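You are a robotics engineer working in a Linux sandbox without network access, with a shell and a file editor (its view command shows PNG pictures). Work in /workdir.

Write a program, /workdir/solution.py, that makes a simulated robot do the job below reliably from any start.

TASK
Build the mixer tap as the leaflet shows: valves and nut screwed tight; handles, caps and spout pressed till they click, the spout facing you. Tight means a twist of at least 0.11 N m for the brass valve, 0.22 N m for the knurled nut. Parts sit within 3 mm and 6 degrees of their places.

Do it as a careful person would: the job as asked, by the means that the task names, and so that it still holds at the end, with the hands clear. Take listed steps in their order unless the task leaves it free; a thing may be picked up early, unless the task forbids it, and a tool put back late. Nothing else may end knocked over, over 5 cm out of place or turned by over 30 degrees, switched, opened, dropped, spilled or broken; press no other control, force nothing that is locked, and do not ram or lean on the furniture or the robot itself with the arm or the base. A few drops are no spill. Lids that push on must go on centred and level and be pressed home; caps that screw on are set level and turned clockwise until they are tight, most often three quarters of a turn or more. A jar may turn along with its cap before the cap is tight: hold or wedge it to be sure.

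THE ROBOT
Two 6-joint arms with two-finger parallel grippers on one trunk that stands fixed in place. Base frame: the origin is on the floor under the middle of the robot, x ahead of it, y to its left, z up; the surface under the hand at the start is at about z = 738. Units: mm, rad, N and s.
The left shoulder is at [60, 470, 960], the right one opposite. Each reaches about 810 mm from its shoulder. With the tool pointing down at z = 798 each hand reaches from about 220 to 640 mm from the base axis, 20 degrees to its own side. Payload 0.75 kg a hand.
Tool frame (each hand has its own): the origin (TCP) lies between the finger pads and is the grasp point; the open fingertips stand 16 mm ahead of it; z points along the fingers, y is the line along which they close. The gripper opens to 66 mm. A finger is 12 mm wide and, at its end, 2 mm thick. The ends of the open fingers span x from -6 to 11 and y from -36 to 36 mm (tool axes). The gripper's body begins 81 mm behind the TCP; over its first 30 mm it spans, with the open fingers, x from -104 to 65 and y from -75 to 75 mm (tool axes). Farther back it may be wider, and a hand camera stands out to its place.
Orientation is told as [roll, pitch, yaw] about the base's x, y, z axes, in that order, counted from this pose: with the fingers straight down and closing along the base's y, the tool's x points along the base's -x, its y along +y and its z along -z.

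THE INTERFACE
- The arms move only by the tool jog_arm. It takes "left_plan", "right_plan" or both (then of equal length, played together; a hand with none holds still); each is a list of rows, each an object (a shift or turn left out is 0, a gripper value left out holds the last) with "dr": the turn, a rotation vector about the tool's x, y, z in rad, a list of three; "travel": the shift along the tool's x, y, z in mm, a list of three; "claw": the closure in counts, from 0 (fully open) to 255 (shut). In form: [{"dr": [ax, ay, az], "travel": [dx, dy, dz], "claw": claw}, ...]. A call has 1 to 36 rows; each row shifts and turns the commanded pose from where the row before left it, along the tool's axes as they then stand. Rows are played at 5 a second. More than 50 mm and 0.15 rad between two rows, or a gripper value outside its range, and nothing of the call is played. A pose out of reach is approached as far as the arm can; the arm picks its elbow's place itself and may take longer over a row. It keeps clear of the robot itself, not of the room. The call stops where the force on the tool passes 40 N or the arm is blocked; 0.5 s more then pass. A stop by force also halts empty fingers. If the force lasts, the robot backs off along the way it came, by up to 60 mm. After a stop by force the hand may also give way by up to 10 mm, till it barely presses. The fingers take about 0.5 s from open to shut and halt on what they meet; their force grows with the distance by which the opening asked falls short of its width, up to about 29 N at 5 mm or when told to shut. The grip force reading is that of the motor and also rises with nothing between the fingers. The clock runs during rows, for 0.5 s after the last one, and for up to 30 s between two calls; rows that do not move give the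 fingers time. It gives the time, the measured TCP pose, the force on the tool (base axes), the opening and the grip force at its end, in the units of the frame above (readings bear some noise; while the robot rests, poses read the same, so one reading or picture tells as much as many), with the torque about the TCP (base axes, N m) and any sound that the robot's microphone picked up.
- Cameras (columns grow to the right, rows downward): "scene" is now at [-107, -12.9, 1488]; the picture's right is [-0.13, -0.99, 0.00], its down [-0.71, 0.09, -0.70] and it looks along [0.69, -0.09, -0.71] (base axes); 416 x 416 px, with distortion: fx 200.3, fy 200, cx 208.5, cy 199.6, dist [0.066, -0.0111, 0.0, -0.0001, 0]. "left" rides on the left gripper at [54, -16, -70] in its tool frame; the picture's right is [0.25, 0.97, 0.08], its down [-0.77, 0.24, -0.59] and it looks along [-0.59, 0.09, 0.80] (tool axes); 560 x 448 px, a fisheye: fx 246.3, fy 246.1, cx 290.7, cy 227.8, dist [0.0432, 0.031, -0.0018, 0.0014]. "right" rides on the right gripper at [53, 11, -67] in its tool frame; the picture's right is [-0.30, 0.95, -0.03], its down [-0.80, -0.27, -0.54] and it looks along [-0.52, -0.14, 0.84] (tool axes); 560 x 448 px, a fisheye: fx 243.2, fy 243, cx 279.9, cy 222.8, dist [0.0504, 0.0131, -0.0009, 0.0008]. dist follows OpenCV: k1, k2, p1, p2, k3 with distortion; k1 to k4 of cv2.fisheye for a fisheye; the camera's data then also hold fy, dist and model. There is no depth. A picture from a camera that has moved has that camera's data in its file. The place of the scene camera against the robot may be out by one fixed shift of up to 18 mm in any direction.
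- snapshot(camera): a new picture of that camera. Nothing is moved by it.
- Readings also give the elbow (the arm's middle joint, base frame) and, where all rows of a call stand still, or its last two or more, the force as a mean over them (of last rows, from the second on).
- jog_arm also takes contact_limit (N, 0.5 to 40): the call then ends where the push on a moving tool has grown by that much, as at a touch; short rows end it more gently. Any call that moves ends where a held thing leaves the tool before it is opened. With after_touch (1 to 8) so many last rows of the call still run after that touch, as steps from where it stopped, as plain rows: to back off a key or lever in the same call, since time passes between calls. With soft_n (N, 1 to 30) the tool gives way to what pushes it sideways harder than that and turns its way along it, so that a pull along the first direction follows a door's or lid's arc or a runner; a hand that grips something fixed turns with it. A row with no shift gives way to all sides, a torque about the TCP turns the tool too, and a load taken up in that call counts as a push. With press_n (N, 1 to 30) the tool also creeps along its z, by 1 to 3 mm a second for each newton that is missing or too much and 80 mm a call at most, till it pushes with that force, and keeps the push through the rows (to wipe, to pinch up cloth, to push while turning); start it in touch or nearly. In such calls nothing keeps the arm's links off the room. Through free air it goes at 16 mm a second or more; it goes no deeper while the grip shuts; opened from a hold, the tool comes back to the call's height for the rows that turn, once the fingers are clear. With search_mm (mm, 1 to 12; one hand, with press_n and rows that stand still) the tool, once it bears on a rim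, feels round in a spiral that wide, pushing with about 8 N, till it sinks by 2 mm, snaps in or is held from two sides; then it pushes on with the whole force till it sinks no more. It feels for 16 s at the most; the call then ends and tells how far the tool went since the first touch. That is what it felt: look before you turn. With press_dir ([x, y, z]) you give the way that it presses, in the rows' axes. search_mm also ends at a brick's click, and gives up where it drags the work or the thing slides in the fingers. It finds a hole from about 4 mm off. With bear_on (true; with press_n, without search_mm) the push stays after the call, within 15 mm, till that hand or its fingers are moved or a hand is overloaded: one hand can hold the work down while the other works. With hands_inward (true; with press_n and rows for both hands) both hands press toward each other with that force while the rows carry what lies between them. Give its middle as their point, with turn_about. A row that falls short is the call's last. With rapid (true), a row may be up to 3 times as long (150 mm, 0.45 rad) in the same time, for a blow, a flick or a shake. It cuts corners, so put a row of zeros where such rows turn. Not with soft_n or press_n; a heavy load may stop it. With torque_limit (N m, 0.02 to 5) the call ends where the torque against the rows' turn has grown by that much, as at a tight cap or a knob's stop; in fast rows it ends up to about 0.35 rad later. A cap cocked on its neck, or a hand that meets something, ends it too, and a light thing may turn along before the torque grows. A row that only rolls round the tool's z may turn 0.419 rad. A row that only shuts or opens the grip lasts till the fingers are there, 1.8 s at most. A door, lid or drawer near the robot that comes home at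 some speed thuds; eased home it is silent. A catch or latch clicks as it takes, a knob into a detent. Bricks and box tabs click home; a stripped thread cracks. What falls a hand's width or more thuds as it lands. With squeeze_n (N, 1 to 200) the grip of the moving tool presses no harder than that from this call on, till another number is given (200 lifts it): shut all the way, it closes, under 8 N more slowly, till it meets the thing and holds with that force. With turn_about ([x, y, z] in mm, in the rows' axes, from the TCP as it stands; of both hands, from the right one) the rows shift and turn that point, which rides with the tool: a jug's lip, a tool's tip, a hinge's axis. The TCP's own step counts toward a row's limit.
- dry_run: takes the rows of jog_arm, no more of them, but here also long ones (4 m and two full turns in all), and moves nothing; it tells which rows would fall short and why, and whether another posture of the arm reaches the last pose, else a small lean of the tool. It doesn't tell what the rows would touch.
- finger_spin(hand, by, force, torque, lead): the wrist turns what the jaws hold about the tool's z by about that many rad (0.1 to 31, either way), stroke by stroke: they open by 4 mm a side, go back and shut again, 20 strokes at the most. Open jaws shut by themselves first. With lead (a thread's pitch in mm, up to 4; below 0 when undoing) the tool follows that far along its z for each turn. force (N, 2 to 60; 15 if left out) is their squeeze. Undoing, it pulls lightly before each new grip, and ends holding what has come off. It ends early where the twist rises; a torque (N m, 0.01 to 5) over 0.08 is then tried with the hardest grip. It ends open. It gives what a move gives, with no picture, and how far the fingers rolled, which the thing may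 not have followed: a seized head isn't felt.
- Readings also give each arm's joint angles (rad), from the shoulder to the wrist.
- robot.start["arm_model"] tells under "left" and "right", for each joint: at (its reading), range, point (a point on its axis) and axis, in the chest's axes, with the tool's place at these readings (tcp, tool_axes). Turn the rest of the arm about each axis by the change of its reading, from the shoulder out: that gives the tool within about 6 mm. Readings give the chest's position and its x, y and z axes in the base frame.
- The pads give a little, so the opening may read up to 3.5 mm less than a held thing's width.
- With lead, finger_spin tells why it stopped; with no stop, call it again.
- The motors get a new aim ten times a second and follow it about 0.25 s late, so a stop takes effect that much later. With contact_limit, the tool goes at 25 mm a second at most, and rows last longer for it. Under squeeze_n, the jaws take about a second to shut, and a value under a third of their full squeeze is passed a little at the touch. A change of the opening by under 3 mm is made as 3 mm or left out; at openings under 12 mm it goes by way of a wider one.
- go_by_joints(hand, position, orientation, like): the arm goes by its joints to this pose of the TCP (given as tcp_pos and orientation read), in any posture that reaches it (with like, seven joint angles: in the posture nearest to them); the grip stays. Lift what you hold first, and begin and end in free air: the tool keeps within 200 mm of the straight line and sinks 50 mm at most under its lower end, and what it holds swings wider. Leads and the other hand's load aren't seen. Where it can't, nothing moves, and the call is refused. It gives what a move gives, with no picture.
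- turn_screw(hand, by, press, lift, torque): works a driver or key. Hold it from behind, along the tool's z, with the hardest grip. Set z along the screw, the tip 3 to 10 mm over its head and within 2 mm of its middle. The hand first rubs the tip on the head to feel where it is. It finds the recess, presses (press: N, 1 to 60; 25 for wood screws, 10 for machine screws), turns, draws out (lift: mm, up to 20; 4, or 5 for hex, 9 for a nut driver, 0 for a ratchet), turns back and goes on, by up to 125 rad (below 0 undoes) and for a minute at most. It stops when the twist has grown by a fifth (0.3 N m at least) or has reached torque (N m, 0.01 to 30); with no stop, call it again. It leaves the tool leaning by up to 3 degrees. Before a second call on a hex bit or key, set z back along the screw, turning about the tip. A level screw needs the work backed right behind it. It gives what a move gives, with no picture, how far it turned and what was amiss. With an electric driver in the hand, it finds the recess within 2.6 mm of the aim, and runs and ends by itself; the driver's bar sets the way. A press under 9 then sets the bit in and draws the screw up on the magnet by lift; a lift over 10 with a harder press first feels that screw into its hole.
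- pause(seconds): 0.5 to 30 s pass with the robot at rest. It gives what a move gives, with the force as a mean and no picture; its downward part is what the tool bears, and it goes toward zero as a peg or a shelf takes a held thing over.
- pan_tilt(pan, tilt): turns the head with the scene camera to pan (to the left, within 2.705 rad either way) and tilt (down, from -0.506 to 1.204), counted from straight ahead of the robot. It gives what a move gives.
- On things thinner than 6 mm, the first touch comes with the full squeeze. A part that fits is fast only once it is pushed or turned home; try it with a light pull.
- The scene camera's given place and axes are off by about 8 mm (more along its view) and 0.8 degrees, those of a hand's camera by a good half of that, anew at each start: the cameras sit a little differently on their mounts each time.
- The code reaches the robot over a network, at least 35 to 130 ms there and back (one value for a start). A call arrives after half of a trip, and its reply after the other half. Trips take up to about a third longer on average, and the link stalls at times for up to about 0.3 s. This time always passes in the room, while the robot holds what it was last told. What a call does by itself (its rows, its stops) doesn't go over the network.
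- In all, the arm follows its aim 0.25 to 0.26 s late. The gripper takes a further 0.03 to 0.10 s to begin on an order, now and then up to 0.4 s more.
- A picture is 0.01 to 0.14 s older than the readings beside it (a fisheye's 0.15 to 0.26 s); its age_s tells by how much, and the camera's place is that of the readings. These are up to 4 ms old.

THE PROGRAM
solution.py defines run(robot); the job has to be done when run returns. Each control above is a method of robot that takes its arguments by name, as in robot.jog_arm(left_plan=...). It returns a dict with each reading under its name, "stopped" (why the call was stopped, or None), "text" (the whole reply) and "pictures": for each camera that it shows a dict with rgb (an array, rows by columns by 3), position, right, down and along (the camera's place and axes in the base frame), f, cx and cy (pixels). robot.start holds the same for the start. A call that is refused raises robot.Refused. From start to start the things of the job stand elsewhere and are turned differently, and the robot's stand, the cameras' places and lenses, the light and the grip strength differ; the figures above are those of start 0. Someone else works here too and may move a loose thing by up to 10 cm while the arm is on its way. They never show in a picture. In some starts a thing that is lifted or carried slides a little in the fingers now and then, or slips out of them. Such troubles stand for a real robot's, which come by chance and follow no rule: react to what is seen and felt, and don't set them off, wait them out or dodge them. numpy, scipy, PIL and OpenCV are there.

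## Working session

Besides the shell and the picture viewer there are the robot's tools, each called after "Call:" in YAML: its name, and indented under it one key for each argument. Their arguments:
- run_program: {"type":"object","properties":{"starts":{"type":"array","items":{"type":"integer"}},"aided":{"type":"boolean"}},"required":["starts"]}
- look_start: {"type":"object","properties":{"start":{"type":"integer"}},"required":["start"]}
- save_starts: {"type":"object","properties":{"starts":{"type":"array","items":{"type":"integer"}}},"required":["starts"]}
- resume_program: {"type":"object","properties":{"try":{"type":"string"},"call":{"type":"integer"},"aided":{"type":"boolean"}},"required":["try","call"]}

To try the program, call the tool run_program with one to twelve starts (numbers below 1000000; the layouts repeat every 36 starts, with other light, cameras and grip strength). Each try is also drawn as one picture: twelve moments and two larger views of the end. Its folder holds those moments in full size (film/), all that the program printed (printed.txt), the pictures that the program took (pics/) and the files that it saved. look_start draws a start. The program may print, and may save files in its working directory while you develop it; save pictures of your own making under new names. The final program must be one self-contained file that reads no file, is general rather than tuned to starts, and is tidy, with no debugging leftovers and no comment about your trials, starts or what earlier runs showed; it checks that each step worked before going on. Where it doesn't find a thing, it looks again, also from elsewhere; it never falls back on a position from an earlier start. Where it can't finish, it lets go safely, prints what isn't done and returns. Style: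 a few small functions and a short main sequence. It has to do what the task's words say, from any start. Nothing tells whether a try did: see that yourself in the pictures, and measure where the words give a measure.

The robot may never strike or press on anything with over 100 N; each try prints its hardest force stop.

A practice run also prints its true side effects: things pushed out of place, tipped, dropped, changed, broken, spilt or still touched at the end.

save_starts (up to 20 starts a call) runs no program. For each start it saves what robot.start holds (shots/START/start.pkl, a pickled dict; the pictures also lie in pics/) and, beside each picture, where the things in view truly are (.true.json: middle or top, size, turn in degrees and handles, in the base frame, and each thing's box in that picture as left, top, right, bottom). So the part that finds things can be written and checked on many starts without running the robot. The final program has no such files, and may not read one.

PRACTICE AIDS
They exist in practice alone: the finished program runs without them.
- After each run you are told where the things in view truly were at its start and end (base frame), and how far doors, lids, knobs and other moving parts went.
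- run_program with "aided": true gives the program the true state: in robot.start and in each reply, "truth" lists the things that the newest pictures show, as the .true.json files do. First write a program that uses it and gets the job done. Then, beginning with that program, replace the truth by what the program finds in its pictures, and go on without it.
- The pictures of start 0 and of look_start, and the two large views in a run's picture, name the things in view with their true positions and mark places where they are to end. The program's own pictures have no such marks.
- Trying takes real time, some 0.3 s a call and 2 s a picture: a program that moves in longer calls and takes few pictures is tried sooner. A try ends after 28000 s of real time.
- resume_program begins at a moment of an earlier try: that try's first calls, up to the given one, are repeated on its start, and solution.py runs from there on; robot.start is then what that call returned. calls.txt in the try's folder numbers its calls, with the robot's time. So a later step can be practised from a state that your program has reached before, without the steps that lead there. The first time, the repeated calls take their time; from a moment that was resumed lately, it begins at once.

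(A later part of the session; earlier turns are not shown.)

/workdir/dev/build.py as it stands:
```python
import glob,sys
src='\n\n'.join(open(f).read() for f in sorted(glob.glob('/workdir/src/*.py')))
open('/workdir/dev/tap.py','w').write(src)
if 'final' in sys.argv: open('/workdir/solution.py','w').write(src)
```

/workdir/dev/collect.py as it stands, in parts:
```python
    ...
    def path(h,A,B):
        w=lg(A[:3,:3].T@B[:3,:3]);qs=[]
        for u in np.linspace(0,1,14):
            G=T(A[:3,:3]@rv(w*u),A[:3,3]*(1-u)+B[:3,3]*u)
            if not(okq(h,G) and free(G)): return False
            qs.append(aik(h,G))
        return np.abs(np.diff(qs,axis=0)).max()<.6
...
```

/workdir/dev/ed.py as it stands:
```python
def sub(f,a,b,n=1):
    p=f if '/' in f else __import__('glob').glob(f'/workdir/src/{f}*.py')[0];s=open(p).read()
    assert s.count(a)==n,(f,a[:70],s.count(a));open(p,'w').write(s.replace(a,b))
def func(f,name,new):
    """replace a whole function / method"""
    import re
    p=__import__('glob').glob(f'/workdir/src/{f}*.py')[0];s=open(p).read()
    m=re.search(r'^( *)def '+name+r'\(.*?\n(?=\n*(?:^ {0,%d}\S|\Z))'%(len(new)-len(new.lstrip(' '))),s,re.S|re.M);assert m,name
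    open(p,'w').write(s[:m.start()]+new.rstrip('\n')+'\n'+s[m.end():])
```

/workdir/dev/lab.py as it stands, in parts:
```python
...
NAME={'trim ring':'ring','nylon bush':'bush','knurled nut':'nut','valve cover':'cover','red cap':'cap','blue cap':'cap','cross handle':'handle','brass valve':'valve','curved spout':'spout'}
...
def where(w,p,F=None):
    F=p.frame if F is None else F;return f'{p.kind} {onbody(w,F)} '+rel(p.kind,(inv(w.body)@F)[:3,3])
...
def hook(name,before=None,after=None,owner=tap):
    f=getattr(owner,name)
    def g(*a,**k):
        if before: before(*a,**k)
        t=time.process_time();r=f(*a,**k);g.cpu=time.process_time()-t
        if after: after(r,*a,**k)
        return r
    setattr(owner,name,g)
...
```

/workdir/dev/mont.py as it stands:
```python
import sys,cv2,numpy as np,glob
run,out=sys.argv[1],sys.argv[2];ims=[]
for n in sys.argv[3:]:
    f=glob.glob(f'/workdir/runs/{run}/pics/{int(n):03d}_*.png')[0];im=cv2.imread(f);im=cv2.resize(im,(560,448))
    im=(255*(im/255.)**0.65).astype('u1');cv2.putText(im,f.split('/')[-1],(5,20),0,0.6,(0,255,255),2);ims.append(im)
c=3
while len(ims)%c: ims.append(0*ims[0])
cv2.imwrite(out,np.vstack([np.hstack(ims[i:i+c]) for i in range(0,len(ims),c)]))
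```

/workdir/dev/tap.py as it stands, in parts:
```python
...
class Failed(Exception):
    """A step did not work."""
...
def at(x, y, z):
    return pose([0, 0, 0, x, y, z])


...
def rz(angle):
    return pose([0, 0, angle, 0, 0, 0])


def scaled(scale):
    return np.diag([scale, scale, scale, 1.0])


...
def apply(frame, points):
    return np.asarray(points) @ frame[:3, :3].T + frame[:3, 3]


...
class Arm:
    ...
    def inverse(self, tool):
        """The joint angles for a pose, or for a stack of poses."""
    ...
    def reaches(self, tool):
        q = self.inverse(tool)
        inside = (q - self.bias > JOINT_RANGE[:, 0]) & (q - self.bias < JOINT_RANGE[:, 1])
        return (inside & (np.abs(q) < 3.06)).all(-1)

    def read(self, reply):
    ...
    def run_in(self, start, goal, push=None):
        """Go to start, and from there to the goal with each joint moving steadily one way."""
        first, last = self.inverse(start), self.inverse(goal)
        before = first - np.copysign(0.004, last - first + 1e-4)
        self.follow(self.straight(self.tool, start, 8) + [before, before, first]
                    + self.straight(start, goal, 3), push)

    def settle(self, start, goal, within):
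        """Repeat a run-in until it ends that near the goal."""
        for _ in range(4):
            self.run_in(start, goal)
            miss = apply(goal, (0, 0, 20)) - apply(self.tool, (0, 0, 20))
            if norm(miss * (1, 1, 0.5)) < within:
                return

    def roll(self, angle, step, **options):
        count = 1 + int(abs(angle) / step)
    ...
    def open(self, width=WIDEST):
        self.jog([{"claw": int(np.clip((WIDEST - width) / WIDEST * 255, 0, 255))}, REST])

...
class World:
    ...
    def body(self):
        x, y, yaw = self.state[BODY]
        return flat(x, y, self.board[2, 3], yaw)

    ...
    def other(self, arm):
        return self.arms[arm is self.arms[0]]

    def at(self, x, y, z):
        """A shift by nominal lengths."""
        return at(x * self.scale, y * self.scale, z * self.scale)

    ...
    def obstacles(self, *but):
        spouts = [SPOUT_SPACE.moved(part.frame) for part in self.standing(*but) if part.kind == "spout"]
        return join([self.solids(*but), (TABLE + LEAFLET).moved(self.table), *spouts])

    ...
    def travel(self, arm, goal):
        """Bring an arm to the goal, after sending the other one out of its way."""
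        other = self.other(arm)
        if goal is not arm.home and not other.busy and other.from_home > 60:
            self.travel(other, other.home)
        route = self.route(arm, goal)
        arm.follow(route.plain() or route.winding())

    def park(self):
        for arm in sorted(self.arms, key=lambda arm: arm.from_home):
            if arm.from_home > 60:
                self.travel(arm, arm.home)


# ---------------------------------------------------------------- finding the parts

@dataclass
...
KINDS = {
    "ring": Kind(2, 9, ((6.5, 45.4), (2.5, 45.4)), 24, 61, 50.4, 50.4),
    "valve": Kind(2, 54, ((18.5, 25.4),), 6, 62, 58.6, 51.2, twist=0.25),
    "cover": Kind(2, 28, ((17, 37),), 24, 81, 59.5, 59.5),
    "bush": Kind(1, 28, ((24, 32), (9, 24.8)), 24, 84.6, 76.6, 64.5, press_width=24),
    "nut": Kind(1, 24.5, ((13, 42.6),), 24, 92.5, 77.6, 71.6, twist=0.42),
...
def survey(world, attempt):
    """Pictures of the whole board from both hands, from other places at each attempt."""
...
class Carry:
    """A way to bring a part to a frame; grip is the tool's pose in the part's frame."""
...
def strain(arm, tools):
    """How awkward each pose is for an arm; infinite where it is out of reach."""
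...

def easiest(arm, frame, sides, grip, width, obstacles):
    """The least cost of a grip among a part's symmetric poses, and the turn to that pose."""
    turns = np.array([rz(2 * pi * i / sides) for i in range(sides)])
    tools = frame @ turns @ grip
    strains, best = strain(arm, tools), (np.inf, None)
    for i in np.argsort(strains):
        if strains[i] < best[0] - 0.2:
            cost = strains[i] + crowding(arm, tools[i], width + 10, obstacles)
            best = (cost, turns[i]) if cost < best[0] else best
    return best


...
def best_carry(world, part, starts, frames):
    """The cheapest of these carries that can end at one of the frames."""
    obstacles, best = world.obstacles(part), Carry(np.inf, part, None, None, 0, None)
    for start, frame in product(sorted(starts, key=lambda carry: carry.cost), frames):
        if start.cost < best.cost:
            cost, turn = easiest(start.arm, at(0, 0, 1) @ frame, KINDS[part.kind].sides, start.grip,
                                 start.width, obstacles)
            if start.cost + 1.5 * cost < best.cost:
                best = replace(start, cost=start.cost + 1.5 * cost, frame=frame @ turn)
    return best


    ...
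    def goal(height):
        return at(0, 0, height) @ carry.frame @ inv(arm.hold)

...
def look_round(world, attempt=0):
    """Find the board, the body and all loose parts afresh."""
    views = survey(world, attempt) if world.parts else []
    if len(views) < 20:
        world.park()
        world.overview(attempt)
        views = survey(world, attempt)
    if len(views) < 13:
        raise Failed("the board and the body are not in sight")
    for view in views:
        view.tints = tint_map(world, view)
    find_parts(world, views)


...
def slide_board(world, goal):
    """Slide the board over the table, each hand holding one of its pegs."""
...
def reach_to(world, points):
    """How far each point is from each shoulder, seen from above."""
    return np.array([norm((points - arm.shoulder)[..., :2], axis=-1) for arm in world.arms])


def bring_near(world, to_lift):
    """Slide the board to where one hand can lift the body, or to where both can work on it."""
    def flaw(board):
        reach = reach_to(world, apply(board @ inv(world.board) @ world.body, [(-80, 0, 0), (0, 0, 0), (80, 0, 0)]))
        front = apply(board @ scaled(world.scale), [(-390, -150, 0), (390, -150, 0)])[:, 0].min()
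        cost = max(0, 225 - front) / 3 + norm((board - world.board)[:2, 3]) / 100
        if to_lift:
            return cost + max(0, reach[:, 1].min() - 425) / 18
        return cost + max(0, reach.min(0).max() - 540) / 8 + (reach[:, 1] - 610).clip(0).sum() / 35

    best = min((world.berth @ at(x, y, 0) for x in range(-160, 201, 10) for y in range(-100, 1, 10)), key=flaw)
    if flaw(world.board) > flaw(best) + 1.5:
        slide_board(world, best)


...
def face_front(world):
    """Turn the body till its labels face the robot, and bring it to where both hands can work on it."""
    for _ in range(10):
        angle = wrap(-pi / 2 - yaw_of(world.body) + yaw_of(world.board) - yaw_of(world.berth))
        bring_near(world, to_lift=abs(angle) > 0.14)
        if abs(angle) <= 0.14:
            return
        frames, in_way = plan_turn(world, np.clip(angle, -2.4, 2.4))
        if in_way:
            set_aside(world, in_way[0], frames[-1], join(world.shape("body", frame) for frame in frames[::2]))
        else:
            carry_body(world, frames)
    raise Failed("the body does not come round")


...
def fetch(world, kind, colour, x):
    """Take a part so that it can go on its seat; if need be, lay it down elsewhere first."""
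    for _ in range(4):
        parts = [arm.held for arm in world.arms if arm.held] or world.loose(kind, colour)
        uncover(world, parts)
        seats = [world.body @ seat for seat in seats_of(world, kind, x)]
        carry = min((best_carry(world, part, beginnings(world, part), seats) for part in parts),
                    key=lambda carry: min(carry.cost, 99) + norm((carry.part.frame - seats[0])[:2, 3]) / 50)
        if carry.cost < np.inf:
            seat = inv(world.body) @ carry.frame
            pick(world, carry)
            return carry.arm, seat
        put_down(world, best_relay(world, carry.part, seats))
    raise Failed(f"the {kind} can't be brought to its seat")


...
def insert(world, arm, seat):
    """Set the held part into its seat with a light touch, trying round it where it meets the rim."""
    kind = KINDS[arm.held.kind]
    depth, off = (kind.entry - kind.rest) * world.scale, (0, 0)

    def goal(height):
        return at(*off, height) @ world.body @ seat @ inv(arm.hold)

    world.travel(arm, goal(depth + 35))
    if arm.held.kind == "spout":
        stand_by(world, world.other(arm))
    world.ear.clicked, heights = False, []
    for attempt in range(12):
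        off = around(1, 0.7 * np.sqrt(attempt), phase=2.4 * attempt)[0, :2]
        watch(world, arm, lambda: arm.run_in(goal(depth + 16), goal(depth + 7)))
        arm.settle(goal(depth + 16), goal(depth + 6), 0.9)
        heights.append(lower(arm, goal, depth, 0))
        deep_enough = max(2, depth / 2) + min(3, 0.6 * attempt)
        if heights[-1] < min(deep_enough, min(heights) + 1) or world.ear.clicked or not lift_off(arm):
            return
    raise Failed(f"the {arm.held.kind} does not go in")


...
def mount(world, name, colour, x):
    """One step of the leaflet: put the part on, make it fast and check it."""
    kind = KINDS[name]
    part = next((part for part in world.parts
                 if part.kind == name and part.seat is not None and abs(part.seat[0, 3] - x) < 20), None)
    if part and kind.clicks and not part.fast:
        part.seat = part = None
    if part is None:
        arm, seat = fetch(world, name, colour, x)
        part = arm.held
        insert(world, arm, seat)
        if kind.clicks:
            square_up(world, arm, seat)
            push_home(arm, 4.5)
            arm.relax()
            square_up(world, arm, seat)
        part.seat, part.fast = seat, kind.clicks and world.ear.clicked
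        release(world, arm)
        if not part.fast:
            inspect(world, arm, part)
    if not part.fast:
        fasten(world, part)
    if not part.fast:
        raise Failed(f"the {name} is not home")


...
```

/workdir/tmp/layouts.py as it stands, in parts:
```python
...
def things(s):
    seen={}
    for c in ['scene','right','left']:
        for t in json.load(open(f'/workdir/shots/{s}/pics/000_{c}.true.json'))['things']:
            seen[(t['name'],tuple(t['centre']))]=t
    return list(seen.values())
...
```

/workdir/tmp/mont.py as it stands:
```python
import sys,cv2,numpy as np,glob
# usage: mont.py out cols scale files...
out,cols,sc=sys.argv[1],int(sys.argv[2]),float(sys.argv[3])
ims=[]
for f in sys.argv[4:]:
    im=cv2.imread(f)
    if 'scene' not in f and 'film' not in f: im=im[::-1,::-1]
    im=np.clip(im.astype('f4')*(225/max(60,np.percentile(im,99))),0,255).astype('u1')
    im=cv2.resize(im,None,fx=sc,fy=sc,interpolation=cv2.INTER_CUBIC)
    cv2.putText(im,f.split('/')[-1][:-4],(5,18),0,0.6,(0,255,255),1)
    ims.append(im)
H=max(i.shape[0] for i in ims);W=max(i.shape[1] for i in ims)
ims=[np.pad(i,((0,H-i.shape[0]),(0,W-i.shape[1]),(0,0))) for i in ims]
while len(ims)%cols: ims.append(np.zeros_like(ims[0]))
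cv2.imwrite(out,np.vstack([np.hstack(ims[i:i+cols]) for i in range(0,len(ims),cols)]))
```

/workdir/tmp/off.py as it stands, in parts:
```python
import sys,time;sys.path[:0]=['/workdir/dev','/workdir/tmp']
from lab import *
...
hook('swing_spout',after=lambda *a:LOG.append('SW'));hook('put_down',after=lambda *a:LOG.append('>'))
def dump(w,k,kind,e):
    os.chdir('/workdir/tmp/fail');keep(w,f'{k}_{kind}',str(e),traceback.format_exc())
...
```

```bash
cd /workdir && python dev/mont.py 046_start169 tmp/m1.png 937 964 1303 && python - <<'E'
import sys;sys.path.insert(0,'/workdir/dev')
from ed import *
func('g1','strain','''def strain(arm, tools, rise=35):
    """How awkward each pose, and rising that far from it, is for an arm; infinite where it is out of reach."""
    raised = at(0, 0, rise) @ tools
    forearm, wrist, roll = np.moveaxis(arm.inverse(tools)[..., 3:], -1, 0)
    elbow, steep = arm.inverse(raised)[..., 2], -tools[..., 2, 2]
    cost = (12 * (1 - steep) + 0.1 * roll ** 2 + 0.2 * forearm ** 2 + 8 * (0.95 - elbow).clip(0)
            + 6 * (0.55 - wrist).clip(0) + 10 * (np.abs(roll - arm.bias[5]) - 2.8).clip(0))
    return np.where((steep > 0.45) & arm.reaches(tools) & arm.reaches(raised), cost, np.inf)
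''')
sub('g1','def easiest(arm, frame, sides, grip, width, obstacles):','def easiest(arm, frame, sides, grip, width, obstacles, rise=35):')
sub('g1','strains, best = strain(arm, tools), (np.inf, None)','strains, best = strain(arm, tools, rise), (np.inf, None)')
sub('g1','''    obstacles, best = world.obstacles(part), Carry(np.inf, part, None, None, 0, None)
''','''    kind, obstacles, best = KINDS[part.kind], world.obstacles(part), Carry(np.inf, part, None, None, 0, None)
''')
sub('g1','''            cost, turn = easiest(start.arm, at(0, 0, 1) @ frame, KINDS[part.kind].sides, start.grip,
                                 start.width, obstacles)''','''            cost, turn = easiest(start.arm, at(0, 0, 1) @ frame, kind.sides, start.grip, start.width,
                                 obstacles, 35 + kind.entry - kind.rest)''')
func('h_','bring_near','''def for_turning(reach):
    return max(0, reach[:, 1].min() - 425) / 18


def for_building(reach):
    return max(0, reach.min(0).max() - 540) / 8 + (reach[:, 1] - 610).clip(0).sum() / 35


def for_spout(reach):
    return max(0, reach[1, 1] - 500) / 20


def bring_near(world, stretch):
    """Slide the board to lessen the stretch: a cost of each arm's reach to the body's three seats."""
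    def flaw(board):
        reach = reach_to(world, apply(board @ inv(world.board) @ world.body, [(-80, 0, 0), (0, 0, 0), (80, 0, 0)]))
        front = apply(board @ scaled(world.scale), [(-390, -150, 0), (390, -150, 0)])[:, 0].min()
        return stretch(reach) + max(0, 225 - front) / 3 + norm((board - world.board)[:2, 3]) / 100

    best = min((world.berth @ at(x, y, 0) for x in range(-160, 201, 10) for y in range(-100, 1, 10)), key=flaw)
    if flaw(world.board) > flaw(best) + 1.5:
        slide_board(world, best)
''')
sub('h_','bring_near(world, to_lift=abs(angle) > 0.14)','bring_near(world, for_turning if abs(angle) > 0.14 else for_building)')
sub('i_','''    """Take a part so that it can go on its seat; if need be, lay it down elsewhere first."""
''','''    """Take a part so that it can go on its seat; if need be, lay it down elsewhere first."""
    if kind == "spout" and not any(arm.held for arm in world.arms):
        bring_near(world, for_spout)
''')
func('d_','settle','''    def settle(self, start, goal, within):
        """Repeat a run-in until it ends that near the goal; tells how near it got."""
        for _ in range(4):
            self.run_in(start, goal)
            miss = norm((apply(goal, (0, 0, 20)) - apply(self.tool, (0, 0, 20))) * (1, 1, 0.5))
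            if miss < within:
                break
        return miss
''')
sub('i_','''        arm.settle(goal(depth + 16), goal(depth + 6), 0.9)
''','''        if arm.settle(goal(depth + 16), goal(depth + 6), 0.9) > 4.5:
            raise Failed(f"the {arm.held.kind} does not come over its seat")
''')
sub('i_','''        part.seat, part.fast = seat, kind.clicks and world.ear.clicked
''','''        if norm((arm.tool @ arm.hold - world.body @ seat)[:2, 3]) > 12 and not world.ear.clicked:
            raise Failed(f"the {name} is beside its seat")
        part.seat, part.fast = seat, kind.clicks and world.ear.clicked
''')
func('e_','park','''    def park(self):
        """Bring both arms home, and open the empty hands."""
        for arm in sorted(self.arms, key=lambda arm: arm.from_home):
            if arm.from_home > 60:
                self.travel(arm, arm.home)
            if not arm.held:
                arm.open()
''')
sub('g2','''    views = survey(world, attempt) if world.parts else []
''','''    world.park()
    views = survey(world, attempt) if world.parts else []
''')
E
python dev/build.py; python - <<'E'
s=open('/workdir/tmp/off.py').read()
s=s.replace("def dump(w","hook('stand_by',before=lambda w,a:LOG.append(f'elbow{w.other(a).angles[2]:.2f} r{reach_to(w,w.body[:3,3])[1]:.0f}'))\ndef dump(w")
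open('/workdir/tmp/off.py','w').write(s)
E
export OMP_NUM_THREADS=1 OPENBLAS_NUM_THREADS=1; cp tmp/off.txt tmp/off_old.txt; (python tmp/off.py > tmp/off.txt 2>&1 &) ; sleep 60; cat tmp/off.txt
```

```text
0 SL[120,-50] T17m3r425 yaw-90 riR riR vaR30/60 vaR10/10 > vaR50/40 coR10/10 coR buR30/30 nuL > nuR30/30 haR haR30/30 caR10/10 caR20/20 spR13/10 elbow1.63 r425 SL[0,0] 29s
1 SL[30,-40] T138m15r433 SL[-50,-90] yaw-94 riL riR vaL30/60 vaR10/10 > vaR50/40 coL coR10/10 buL20/20 nuL20/20 haL10/10 haR10/10 caL10/10 caR20/20 spR3/0 elbow1.28 r461 SL[0,0] 30s
```

View /workdir/tmp/m1.png

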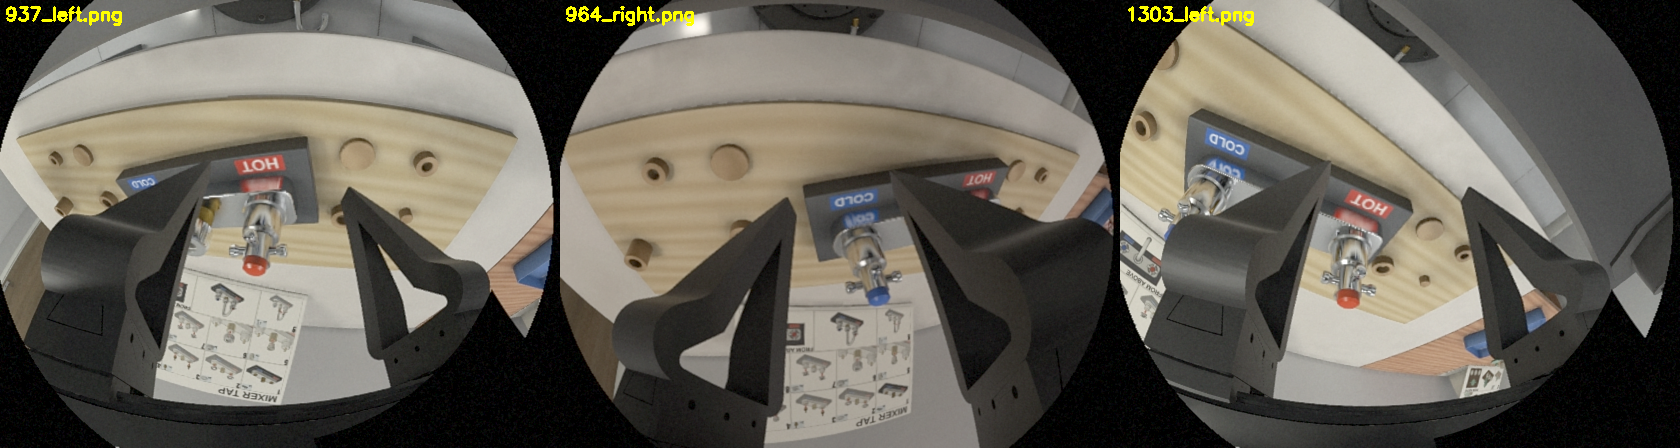

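```bash
cd /workdir && sleep 570; wc -l tmp/off.txt
```

```text
36 tmp/off.txt
```

```bash
cd /workdir && for i in $(seq 50); do pgrep -f tmp/off.py >/dev/null && [ $(wc -l < tmp/off.txt) -lt 36 ] && sleep 10; done; sed -E 's/^([0-9]+) .* ca[LR][0-9\/]* /\1 /' tmp/off.txt; grep -c FAIL tmp/off.txt; grep -o '>' tmp/off.txt | wc -l;  grep -o '>' tmp/off_old.txt | wc -l; wc -l tmp/off_old.txt
```

```text
0 spR13/10 elbow1.63 r425 SL[0,0] 29s
1 spR3/0 elbow1.28 r461 SL[0,0] 30s
2 spR3/0 elbow1.46 r433 SL[0,0] 41s
3 spR23/20 elbow0.97 r550 SL[0,0] 57s
4 spR13/10 elbow1.33 r492 SL[0,0] 16s
5 SL[70,-90] spR13/10 elbow1.20 r497 SL[0,0] 45s
6 spR13/10 elbow1.59 r434 SL[0,0] 16s
7 SL[60,-70] spR3/0 elbow1.05 r498 SL[0,0] 54s
8 spR13/10 elbow0.98 r538 SL[0,0] 60s
9 spR3/0 elbow1.30 r459 SL[0,0] 74s
10 spR7/10 elbow1.37 r419 SL[0,0] 36s
11 spR13/10 elbow1.03 r513 SL[0,0] 32s
12 spR13/10 elbow1.56 r425 SL[0,0] 11s
13 SL[200,0] spR13/10 elbow1.01 r525 SL[0,0] 33s
14 spR13/10 elbow1.48 r456 SL[0,0] 33s
15 SL[200,0] spR23/20 elbow0.79 r581 SL[0,0] 13s
16 spR3/0 elbow1.17 r478 SL[0,0] 65s
17 SL[200,-70] spR3/0 elbow0.97 r506 SL[0,0] 42s
18 spR13/10 elbow0.87 r532 SL[0,0] 23s
19 spR3/0 elbow1.38 r434 SL[0,0] 37s
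20 SL[40,-40] spR13/10 elbow1.18 r500 SL[0,0] 37s
21 SL[160,-100] spR13/10 elbow1.15 r502 SL[0,0] 31s
22 spR13/10 elbow1.04 r515 40s
23 SL[60,-10] spR13/10 elbow1.16 r502 SL[0,0] 46s
24 SL[10,-60] spR3/0 elbow1.09 r495 SL[0,0] 30s
25 SL[70,-20] spR3/0 elbow1.01 r501 SL[0,0] 10s
26 SL[70,-40] spR3/0 elbow1.04 r495 SL[0,0] 28s
27 spR3/0 elbow1.42 r441 SL[0,0] 15s
28 spR13/10 elbow0.97 r535 SL[0,0] 16s
29 spR3/0 elbow1.40 r439 SL[0,0] 39s
30 spR13/10 elbow1.58 r438 SL[0,0] 29s
31 spR13/10 elbow0.93 r536 SL[0,0] 39s
32 spR3/0 elbow1.13 r477 SL[0,0] 14s
33 SL[200,-80] spR13/10 elbow1.09 r512 SL[0,0] 47s
34 spR3/0 elbow1.18 r475 SL[0,0] 34s
35 spR13/10 elbow1.53 r427 SL[0,0] 28s
1
73
73
36 tmp/off_old.txt
```

```bash
cd /workdir && grep FAIL tmp/off.txt; k=$(grep FAIL tmp/off.txt | cut -d' ' -f1); grep "^$k " tmp/off_old.txt; ls -la tmp/off_old.txt tmp/fail; grep -c JUMP tmp/off.txt; grep -E "^(13|15|17|33) " tmp/off.txt
```

```text
18 nuL20/20 > SL[-150,-60] yaw-97 riL riR vaR > vaR50/40 FAIL(valve ve is in sight) coL coR buL20/20 nuR10/10 haL haR caL10/10 caR20/20 spR13/10 elbow0.87 r532 SL[0,0] 23s
18 nuL10/10 > SL[-150,-60] yaw-97 riL riR vaR > vaR50/40 FAIL(valve ve is in sight) coL coR buL10/10 nuR10/10 haL haR caL caR20/20 spR3/0 W74 SL[0,0] 25s
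-rw-r--r-- 1 agent agent 5396 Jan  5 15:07 tmp/off_old.txt

tmp/fail:
total 20
drwxr-xr-x 2 agent agent 4096 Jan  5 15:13 .
drwxr-xr-x 6 agent agent 4096 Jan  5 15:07 ..
-rw-r--r-- 1 agent agent 9695 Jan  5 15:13 state_18_valve.pkl
0
13 yaw-88 riL riL vaL40/50 vaL W37 > vaL50/40 coL coR20/20 buL nuL30/30 haL haL caL10/10 caL20/20 SL[200,0] spR13/10 elbow1.01 r525 SL[0,0] 33s
15 yaw-94 riL riL vaL40/50 vaR20/20 > vaR40/50 coL coL30/30 buL nuL10/10 haL haL caL caL20/20 SL[200,0] spR23/20 elbow0.79 r581 SL[0,0] 13s
17 haL > coL10/20 > SL[-160,-90] haL > T-138m14r482 T-16m0r482 yaw-90 riL riL vaL40/50 vaR10/10 W78 W87 > vaL40/50 SW coL coL10/10 buL nuL haL haL caL caL SL[200,-70] spR3/0 elbow0.97 r506 SL[0,0] 42s
33 SL[-160,-50] T-95m55r457 SL[-40,-60] yaw-90 riL riL10/10 vaL > vaL50/40 vaR20/20 > vaL40/50 coL coL buL nuL haL haR30/30 caL10/10 caL30/30 SL[200,-80] spR13/10 elbow1.09 r512 SL[0,0] 47s
```

```bash
cd /workdir && cat > tmp/oth.py <<'E'
import sys;sys.path[:0]=['/workdir/dev','/workdir/tmp']
from lab import *
from layouts import things
for k in range(36):
    T=things(k);b=[t for t in T if t['name']=='tap parts board'][0];B=inv(at(*b['centre'])@rz(np.radians(b['yaw'])))
    o={(t['name'],*apply(B,t['centre'])[:2].round(-1).astype(int).tolist(),int(max(t['size'][:2]))) for t in T if t['name'] not in NAME and t['name'] not in('tap body','tap parts board','tap leaflet')}
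    print(k,b['centre'][:2],o,end=' | ')
E
python tmp/oth.py
```

```text
0 [485.0, -106.0] set() | 1 [477.0, -124.0] set() | 2 [488.0, -67.0] set() | 3 [402.0, -87.0] set() | 4 [450.0, -119.0] set() | 5 [471.0, -29.0] set() | 6 [448.0, -85.0] set() | 7 [454.0, -36.0] set() | 8 [462.0, -109.0] set() | 9 [470.0, -33.0] set() | 10 [444.0, -100.0] set() | 11 [504.0, -91.0] set() | 12 [475.0, -48.0] set() | 13 [380.0, 164.0] set() | 14 [454.0, 27.0] set() | 15 [430.0, 159.0] set() | 16 [420.0, -147.0] set() | 17 [471.0, 49.0] set() | 18 [440.0, -171.0] set() | 19 [467.0, -71.0] set() | 20 [433.0, -57.0] set() | 21 [532.0, 28.0] set() | 22 [406.0, -114.0] set() | 23 [404.0, -47.0] set() | 24 [455.0, -67.0] set() | 25 [426.0, -27.0] set() | 26 [432.0, -42.0] set() | 27 [444.0, -76.0] set() | 28 [400.0, -139.0] set() | 29 [484.0, -27.0] set() | 30 [511.0, -95.0] set() | 31 [481.0, -106.0] set() | 32 [520.0, -38.0] set() | 33 [471.0, 111.0] set() | 34 [466.0, -125.0] set() | 35 [421.0, -24.0] set() | 
```

```bash
cd /workdir && python - <<'E'
import cv2,numpy as np
ims=[]
for k in (13,15,17,33,21,5):
    im=cv2.imread(f'/workdir/shots/{k}/pics/000_scene.png')[60:270,20:400];im=cv2.resize(im,None,fx=1.45,fy=1.45,interpolation=cv2.INTER_CUBIC);im=(255*(im/255.)**.7).astype('u1');cv2.putText(im,str(k),(5,20),0,.6,(0,255,255),2);ims.append(im)
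cv2.imwrite('/workdir/tmp/m1.png',np.vstack([np.hstack(ims[:3]),np.hstack(ims[3:])]))
E
```

```text
(no output)
```

View /workdir/tmp/m1.png

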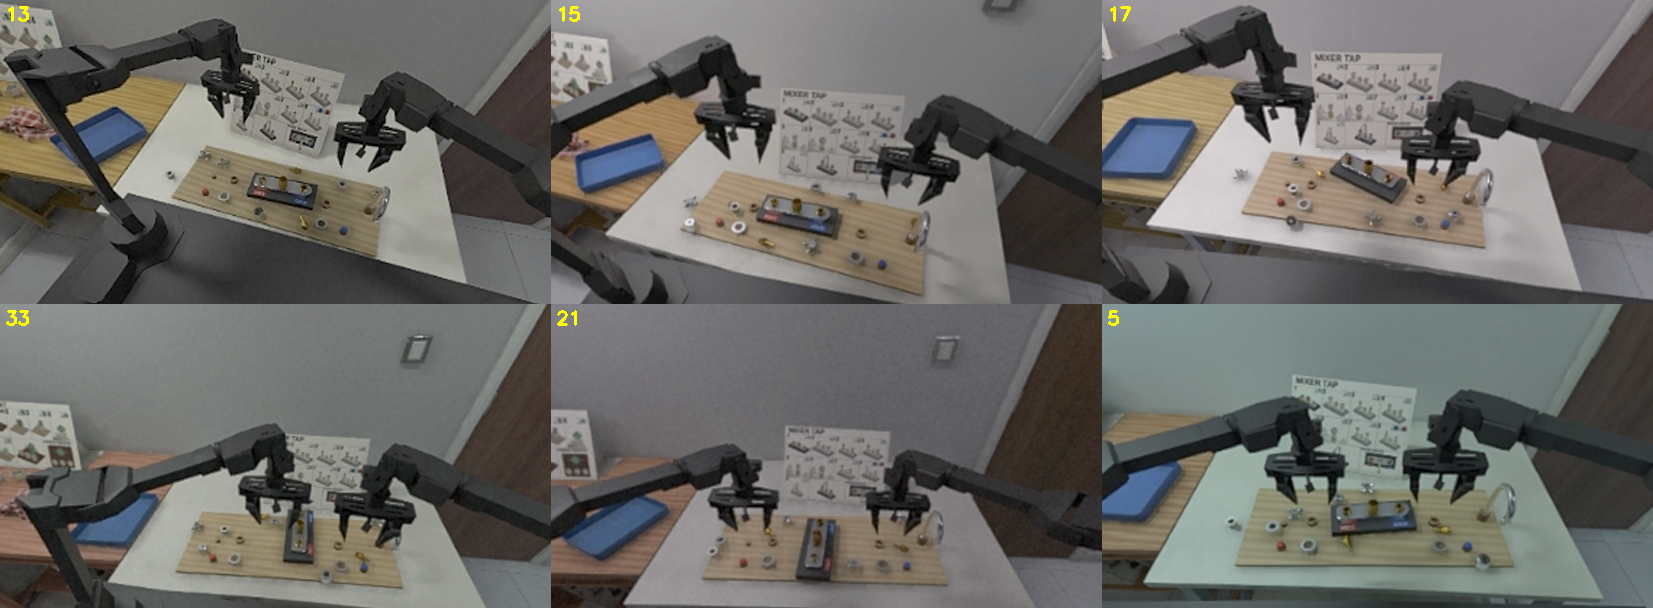

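```bash
cd /workdir && python dev/build.py final && python -c "import solution" && awk 'length>120' solution.py | wc -l && diff runs/046_start169/solution.py solution.py | grep -c '^>'
```

```text
0
42
```

Call:
run_program:
  starts: [193,195,197,205,213,201,178,179]

```text
start 193: the program ran to its end; ended at 1386 s after 681 calls; force stops 1, the hardest at 43 N; side effects: none; picture: runs/048_start193/film.png
truly, at the start (base frame, mm): tap body middle [381.0, 150.0, 786.0], turned -88.0 degrees; trim ring middle [296.0, 343.0, 758.0], turned -92.0 degrees; valve cover middle [267.0, 204.0, 759.0], turned -155.0 degrees; trim ring middle [286.0, -11.0, 758.0], turned -92.0 degrees; valve cover middle [461.0, -173.0, 759.0], turned 163.0 degrees; nylon bush middle [336.0, 582.0, 748.0], turned 103.0 degrees; brass valve middle [274.0, 46.0, 756.0], turned 125.0 degrees; cross handle middle [448.0, 410.0, 758.0], turned 41.0 degrees; red cap middle [298.0, 418.0, 760.0], turned -92.0 degrees; brass valve middle [494.0, 132.0, 756.0], turned 179.0 degrees; cross handle middle [463.0, 500.0, 758.0], turned -39.0 degrees; blue cap middle [284.0, -86.0, 760.0], turned -92.0 degrees; knurled nut middle [467.0, -53.0, 758.0], turned 153.0 degrees; curved spout middle [342.0, -158.0, 834.0], turned -91.0 degrees; tap parts board middle [380.0, 164.0, 754.0], turned -92.0 degrees; tap leaflet middle [722.0, 252.0, 868.0], turned -99.0 degrees
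truly, at the end (base frame, mm): tap body middle [383.0, 144.0, 786.0], turned -88.0 degrees; valve cover middle [380.0, 218.0, 815.0], turned -149.0 degrees; valve cover middle [386.0, 70.0, 815.0], turned 122.0 degrees; cross handle middle [380.0, 218.0, 840.0], turned 3.0 degrees; red cap middle [380.0, 218.0, 855.0], turned -120.0 degrees; cross handle middle [385.0, 69.0, 840.0], turned -86.0 degrees; knurled nut middle [383.0, 144.0, 825.0], turned -98.0 degrees; curved spout middle [339.0, 142.0, 898.0], turned -88.0 degrees; tap parts board middle [382.0, 157.0, 754.0], turned -91.0 degrees

start 195: the program ran to its end; ended at 2161 s after 1077 calls; force stops 1, the hardest at 40 N; side effects: none; picture: runs/048_start195/film.png
truly, at the start (base frame, mm): tap body middle [439.0, 186.0, 792.0], turned -94.0 degrees; trim ring middle [355.0, 357.0, 763.0], turned 16.0 degrees; valve cover middle [336.0, 510.0, 764.0], turned 10.0 degrees; trim ring middle [321.0, -15.0, 763.0], turned -96.0 degrees; valve cover middle [548.0, 22.0, 764.0], turned -36.0 degrees; nylon bush middle [426.0, 396.0, 764.0], turned 24.0 degrees; brass valve middle [318.0, 254.0, 761.0], turned -9.0 degrees; cross handle middle [433.0, 566.0, 751.0], turned 80.0 degrees; red cap middle [364.0, 427.0, 765.0], turned 75.0 degrees; brass valve middle [477.0, -185.0, 761.0], turned -104.0 degrees; cross handle middle [332.0, 117.0, 763.0], turned -103.0 degrees; blue cap middle [313.0, -91.0, 765.0], turned -96.0 degrees; knurled nut middle [568.0, 150.0, 762.0], turned -50.0 degrees; curved spout middle [367.0, -170.0, 841.0], turned -96.0 degrees; tap parts board middle [430.0, 159.0, 759.0], turned -96.0 degrees; tap leaflet middle [743.0, 105.0, 872.0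], turned -88.0 degrees
truly, at the end (base frame, mm): tap body middle [440.0, 181.0, 792.0], turned -94.0 degrees; trim ring middle [446.0, 258.0, 804.0], turned -1.0 degrees; valve cover middle [446.0, 258.0, 822.0], turned -27.0 degrees; trim ring middle [434.0, 104.0, 804.0], turned -87.0 degrees; valve cover middle [436.0, 104.0, 822.0], turned -70.0 degrees; cross handle middle [435.0, 104.0, 848.0], turned -3.0 degrees; red cap middle [445.0, 258.0, 863.0], turned 43.0 degrees; cross handle middle [445.0, 258.0, 848.0], turned -93.0 degrees; blue cap middle [435.0, 104.0, 863.0], turned -131.0 degrees; knurled nut middle [440.0, 181.0, 832.0], turned 72.0 degrees; curved spout middle [395.0, 183.0, 907.0], turned -92.0 degrees; tap parts board middle [432.0, 153.0, 759.0], turned -96.0 degrees
Trouble: the valve is not where it was.
Trouble: the cap is not home.
Trouble: the cap is not home.

start 197: the program ran to its end; ended at 1901 s after 897 calls; force stops 1, the hardest at 40 N; side effects: none; picture: runs/048_start197/film.png
truly, at the start (base frame, mm): tap body middle [530.0, 45.0, 800.0], turned 63.0 degrees; trim ring middle [393.0, 232.0, 772.0], turned -93.0 degrees; valve cover middle [331.0, 254.0, 769.0], turned -97.0 degrees; trim ring middle [372.0, -122.0, 772.0], turned -93.0 degrees; valve cover middle [401.0, -223.0, 773.0], turned -94.0 degrees; nylon bush middle [444.0, 275.0, 773.0], turned 168.0 degrees; brass valve middle [533.0, 210.0, 771.0], turned 137.0 degrees; cross handle middle [507.0, 474.0, 761.0], turned 54.0 degrees; red cap middle [397.0, 306.0, 774.0], turned 49.0 degrees; brass valve middle [528.0, -208.0, 771.0], turned 73.0 degrees; cross handle middle [367.0, 18.0, 772.0], turned 89.0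 degrees; blue cap middle [367.0, -196.0, 774.0], turned -93.0 degrees; knurled nut middle [576.0, 299.0, 772.0], turned 123.0 degrees; curved spout middle [423.0, -270.0, 848.0], turned -93.0 degrees; tap parts board middle [471.0, 50.0, 769.0], turned -93.0 degrees
truly, at the end (base frame, mm): tap body middle [533.0, 24.0, 800.0], turned -88.0 degrees; trim ring middle [530.0, 98.0, 812.0], turned -109.0 degrees; valve cover middle [529.0, 98.0, 829.0], turned -92.0 degrees; valve cover middle [535.0, -52.0, 829.0], turned -46.0 degrees; cross handle middle [530.0, 98.0, 854.0], turned 3.0 degrees; red cap middle [530.0, 98.0, 869.0], turned 21.0 degrees; cross handle middle [535.0, -51.0, 854.0], turned 93.0 degrees; knurled nut middle [533.0, 24.0, 839.0], turned -99.0 degrees; curved spout middle [489.0, 22.0, 912.0], turned -87.0 degrees

start 205: the program ran to its end; ended at 1899 s after 934 calls; force stops 0; side effects: none; picture: runs/048_start205/film.png
truly, at the start (base frame, mm): tap body middle [393.0, -7.0, 786.0], turned -83.0 degrees; trim ring middle [349.0, 163.0, 756.0], turned 130.0 degrees; valve cover middle [535.0, 326.0, 757.0], turned -127.0 degrees; trim ring middle [320.0, -210.0, 756.0], turned -93.0 degrees; valve cover middle [476.0, -188.0, 757.0], turned 169.0 degrees; nylon bush middle [476.0, 394.0, 746.0], turned 31.0 degrees; brass valve middle [300.0, 162.0, 754.0], turned 160.0 degrees; cross handle middle [482.0, 226.0, 756.0], turned 163.0 degrees; red cap middle [348.0, 245.0, 758.0], turned -93.0 degrees; brass valve middle [555.0, -196.0, 755.0], turned -78.0 degrees; cross handle middle [540.0, -289.0, 756.0], turned -142.0 degrees; blue cap middle [316.0, -289.0, 758.0], turned -93.0 degrees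; knurled nut middle [508.0, 32.0, 756.0], turned -36.0 degrees; curved spout middle [375.0, -367.0, 837.0], turned -93.0 degrees; tap parts board middle [426.0, -27.0, 753.0], turned -93.0 degrees; tap leaflet middle [758.0, -88.0, 864.0], turned -107.0 degrees
truly, at the end (base frame, mm): tap body middle [391.0, -14.0, 786.0], turned -82.0 degrees; trim ring middle [381.0, 64.0, 799.0], turned 116.0 degrees; valve cover middle [380.0, 65.0, 817.0], turned -159.0 degrees; trim ring middle [403.0, -92.0, 799.0], turned -93.0 degrees; valve cover middle [402.0, -93.0, 817.0], turned -173.0 degrees; cross handle middle [380.0, 65.0, 844.0], turned -171.0 degrees; red cap middle [380.0, 65.0, 859.0], turned -108.0 degrees; cross handle middle [402.0, -92.0, 844.0], turned -174.0 degrees; blue cap middle [402.0, -92.0, 859.0], turned 167.0 degrees; knurled nut middle [391.0, -14.0, 827.0], turned 22.0 degrees; curved spout middle [345.0, -20.0, 905.0], turned -82.0 degrees
Trouble: the arm was stopped (stopped in row 9 (left hand): the held thing left the tool; the commanded pose is now the measured one).
Trouble: the cap does not come over its seat.

start 213: the program ran to its end; ended at 2298 s after 1148 calls; force stops 0; side effects: none; picture: runs/048_start213/film.png
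truly, at the start (base frame, mm): tap body middle [513.0, 75.0, 785.0], turned 5.0 degrees; trim ring middle [361.0, 288.0, 755.0], turned -85.0 degrees; valve cover middle [557.0, 182.0, 757.0], turned 157.0 degrees; trim ring middle [396.0, -83.0, 755.0], turned -85.0 degrees; valve cover middle [385.0, 414.0, 757.0], turned -52.0 degrees; nylon bush middle [481.0, 366.0, 757.0], turned -4.0 degrees; brass valve middle [592.0, 230.0, 754.0], turned 44.0 degrees; cross handle middle [485.0, 480.0, 755.0], turned -142.0 degrees; red cap middle [353.0, 366.0, 758.0], turned -85.0 degrees; brass valve middle [448.0, -160.0, 754.0], turned -30.0 degrees; cross handle middle [634.0, -221.0, 755.0], turned 126.0 degrees; blue cap middle [404.0, -161.0, 758.0], turned -85.0 degrees; knurled nut middle [349.0, -35.0, 755.0], turned -81.0 degrees; curved spout middle [474.0, -228.0, 835.0], turned -84.0 degrees; tap parts board middle [471.0, 111.0, 752.0], turned -85.0 degrees
truly, at the end (base frame, mm): tap body middle [471.0, 109.0, 785.0], turned -87.0 degrees; trim ring middle [468.0, 187.0, 798.0], turned -84.0 degrees; valve cover middle [467.0, 188.0, 816.0], turned 165.0 degrees; trim ring middle [475.0, 30.0, 798.0], turned -59.0 degrees; valve cover middle [475.0, 32.0, 816.0], turned -95.0 degrees; cross handle middle [467.0, 188.0, 842.0], turned -176.0 degrees; cross handle middle [475.0, 31.0, 842.0], turned 94.0 degrees; blue cap middle [475.0, 31.0, 857.0], turned -55.0 degrees; knurled nut middle [471.0, 109.0, 826.0], turned -175.0 degrees; curved spout middle [425.0, 109.0, 902.0], turned -90.0 degrees
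Trouble: the valve is not where it was.
Trouble: the arm was stopped (stopped in row 9 (right hand): the held thing left the tool; the commanded pose is now the measured one).
Trouble: the spout is not home.

start 201: the program ran to its end; ended at 1599 s after 786 calls; force stops 1, the hardest at 44 N; side effects: none; picture: runs/048_start201/film.png
truly, at the start (base frame, mm): tap body middle [508.0, 55.0, 791.0], turned -4.0 degrees; trim ring middle [447.0, 216.0, 761.0], turned -52.0 degrees; valve cover middle [635.0, 179.0, 763.0], turned 95.0 degrees; trim ring middle [436.0, -159.0, 761.0], turned -91.0 degrees; valve cover middle [432.0, -63.0, 763.0], turned 139.0 degrees; nylon bush middle [473.0, 401.0, 763.0], turned 141.0 degrees; brass valve middle [576.0, 234.0, 760.0], turned -35.0 degrees; cross handle middle [628.0, 383.0, 761.0], turned 78.0 degrees; red cap middle [441.0, 296.0, 764.0], turned 8.0 degrees; brass valve middle [514.0, -231.0, 760.0], turned 152.0 degrees; cross handle middle [646.0, -266.0, 761.0], turned -69.0 degrees; blue cap middle [435.0, -238.0, 764.0], turned -91.0 degrees; knurled nut middle [527.0, 393.0, 761.0], turned -37.0 degrees; curved spout middle [498.0, -313.0, 842.0], turned -91.0 degrees; tap parts board middle [532.0, 28.0, 758.0], turned -91.0 degrees
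truly, at the end (base frame, mm): tap body middle [515.0, 31.0, 791.0], turned -90.0 degrees; trim ring middle [516.0, 109.0, 804.0], turned -59.0 degrees; valve cover middle [516.0, 110.0, 822.0], turned 78.0 degrees; trim ring middle [515.0, -49.0, 804.0], turned -71.0 degrees; valve cover middle [515.0, -49.0, 822.0], turned 138.0 degrees; cross handle middle [515.0, 110.0, 849.0], turned 1.0 degrees; red cap middle [515.0, 110.0, 864.0], turned -22.0 degrees; cross handle middle [515.0, -49.0, 849.0], turned -175.0 degrees; knurled nut middle [515.0, 31.0, 832.0], turned -6.0 degrees; curved spout middle [468.0, 30.0, 910.0], turned -89.0 degrees

start 178: the program ran to its end; ended at 1495 s after 732 calls; force stops 1, the hardest at 41 N; side effects: none; picture: runs/048_start178/film.png
truly, at the start (base frame, mm): tap body middle [393.0, -150.0, 794.0], turned 4.0 degrees; trim ring middle [385.0, 62.0, 766.0], turned -93.0 degrees; valve cover middle [570.0, 22.0, 767.0], turned -81.0 degrees; trim ring middle [366.0, -302.0, 766.0], turned -93.0 degrees; valve cover middle [588.0, -176.0, 767.0], turned -163.0 degrees; nylon bush middle [393.0, 239.0, 767.0], turned -46.0 degrees; brass valve middle [334.0, 32.0, 764.0], turned -113.0 degrees; cross handle middle [559.0, 184.0, 766.0], turned -105.0 degrees; red cap middle [389.0, 139.0, 768.0], turned -93.0 degrees; brass valve middle [592.0, -230.0, 764.0], turned -103.0 degrees; cross handle middle [575.0, -432.0, 766.0], turned -124.0 degrees; blue cap middle [362.0, -379.0, 768.0], turned -93.0 degrees; knurled nut middle [507.0, 133.0, 766.0], turned -123.0 degrees; curved spout middle [419.0, -454.0, 844.0], turned -93.0 degrees; tap parts board middle [466.0, -125.0, 763.0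], turned -93.0 degrees
truly, at the end (base frame, mm): tap body middle [392.0, -137.0, 795.0], turned -91.0 degrees; trim ring middle [393.0, -60.0, 807.0], turned -100.0 degrees; valve cover middle [391.0, -215.0, 825.0], turned 78.0 degrees; trim ring middle [391.0, -214.0, 807.0], turned -79.0 degrees; valve cover middle [394.0, -60.0, 825.0], turned -142.0 degrees; nylon bush middle [392.0, -137.0, 830.0], turned -159.0 degrees; cross handle middle [391.0, -214.0, 851.0], turned -91.0 degrees; red cap middle [393.0, -60.0, 866.0], turned -70.0 degrees; cross handle middle [393.0, -60.0, 851.0], turned -2.0 degrees; blue cap middle [391.0, -214.0, 866.0], turned -106.0 degrees; knurled nut middle [392.0, -137.0, 835.0], turned -115.0 degrees; curved spout middle [347.0, -135.0, 910.0], turned -92.0 degrees; blue tray middle [541.0, 653.0, 763.0], turned -72.0 degrees
Trouble: the bush is not where it was.

start 179: the program ran to its end; ended at 1567 s after 772 calls; force stops 0; side effects: none; picture: runs/048_start179/film.png
truly, at the start (base frame, mm): tap body middle [367.0, -50.0, 795.0], turned 176.0 degrees; trim ring middle [345.0, 167.0, 767.0], turned -95.0 degrees; valve cover middle [567.0, 1.0, 769.0], turned 168.0 degrees; trim ring middle [315.0, -199.0, 767.0], turned -95.0 degrees; valve cover middle [542.0, -104.0, 769.0], turned 149.0 degrees; nylon bush middle [519.0, 338.0, 769.0], turned -61.0 degrees; brass valve middle [516.0, 44.0, 766.0], turned -104.0 degrees; cross handle middle [511.0, 180.0, 767.0], turned 35.0 degrees; red cap middle [351.0, 244.0, 770.0], turned 79.0 degrees; brass valve middle [527.0, -347.0, 766.0], turned -132.0 degrees; cross handle middle [453.0, -164.0, 767.0], turned 14.0 degrees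; blue cap middle [309.0, -276.0, 770.0], turned -95.0 degrees; knurled nut middle [436.0, 393.0, 756.0], turned 1.0 degrees; curved spout middle [365.0, -353.0, 846.0], turned -95.0 degrees; tap parts board middle [421.0, -24.0, 764.0], turned -95.0 degrees
truly, at the end (base frame, mm): tap body middle [346.0, -43.0, 796.0], turned -89.0 degrees; trim ring middle [345.0, 34.0, 809.0], turned -105.0 degrees; valve cover middle [348.0, -120.0, 827.0], turned -169.0 degrees; trim ring middle [347.0, -120.0, 809.0], turned -82.0 degrees; valve cover middle [346.0, 34.0, 827.0], turned 173.0 degrees; cross handle middle [347.0, -121.0, 853.0], turned -175.0 degrees; cross handle middle [345.0, 34.0, 853.0], turned 0.0 degrees; blue cap middle [347.0, -121.0, 868.0], turned -100.0 degrees; knurled nut middle [346.0, -43.0, 837.0], turned -11.0 degrees; curved spout middle [301.0, -44.0, 912.0], turned -90.0 degrees
```

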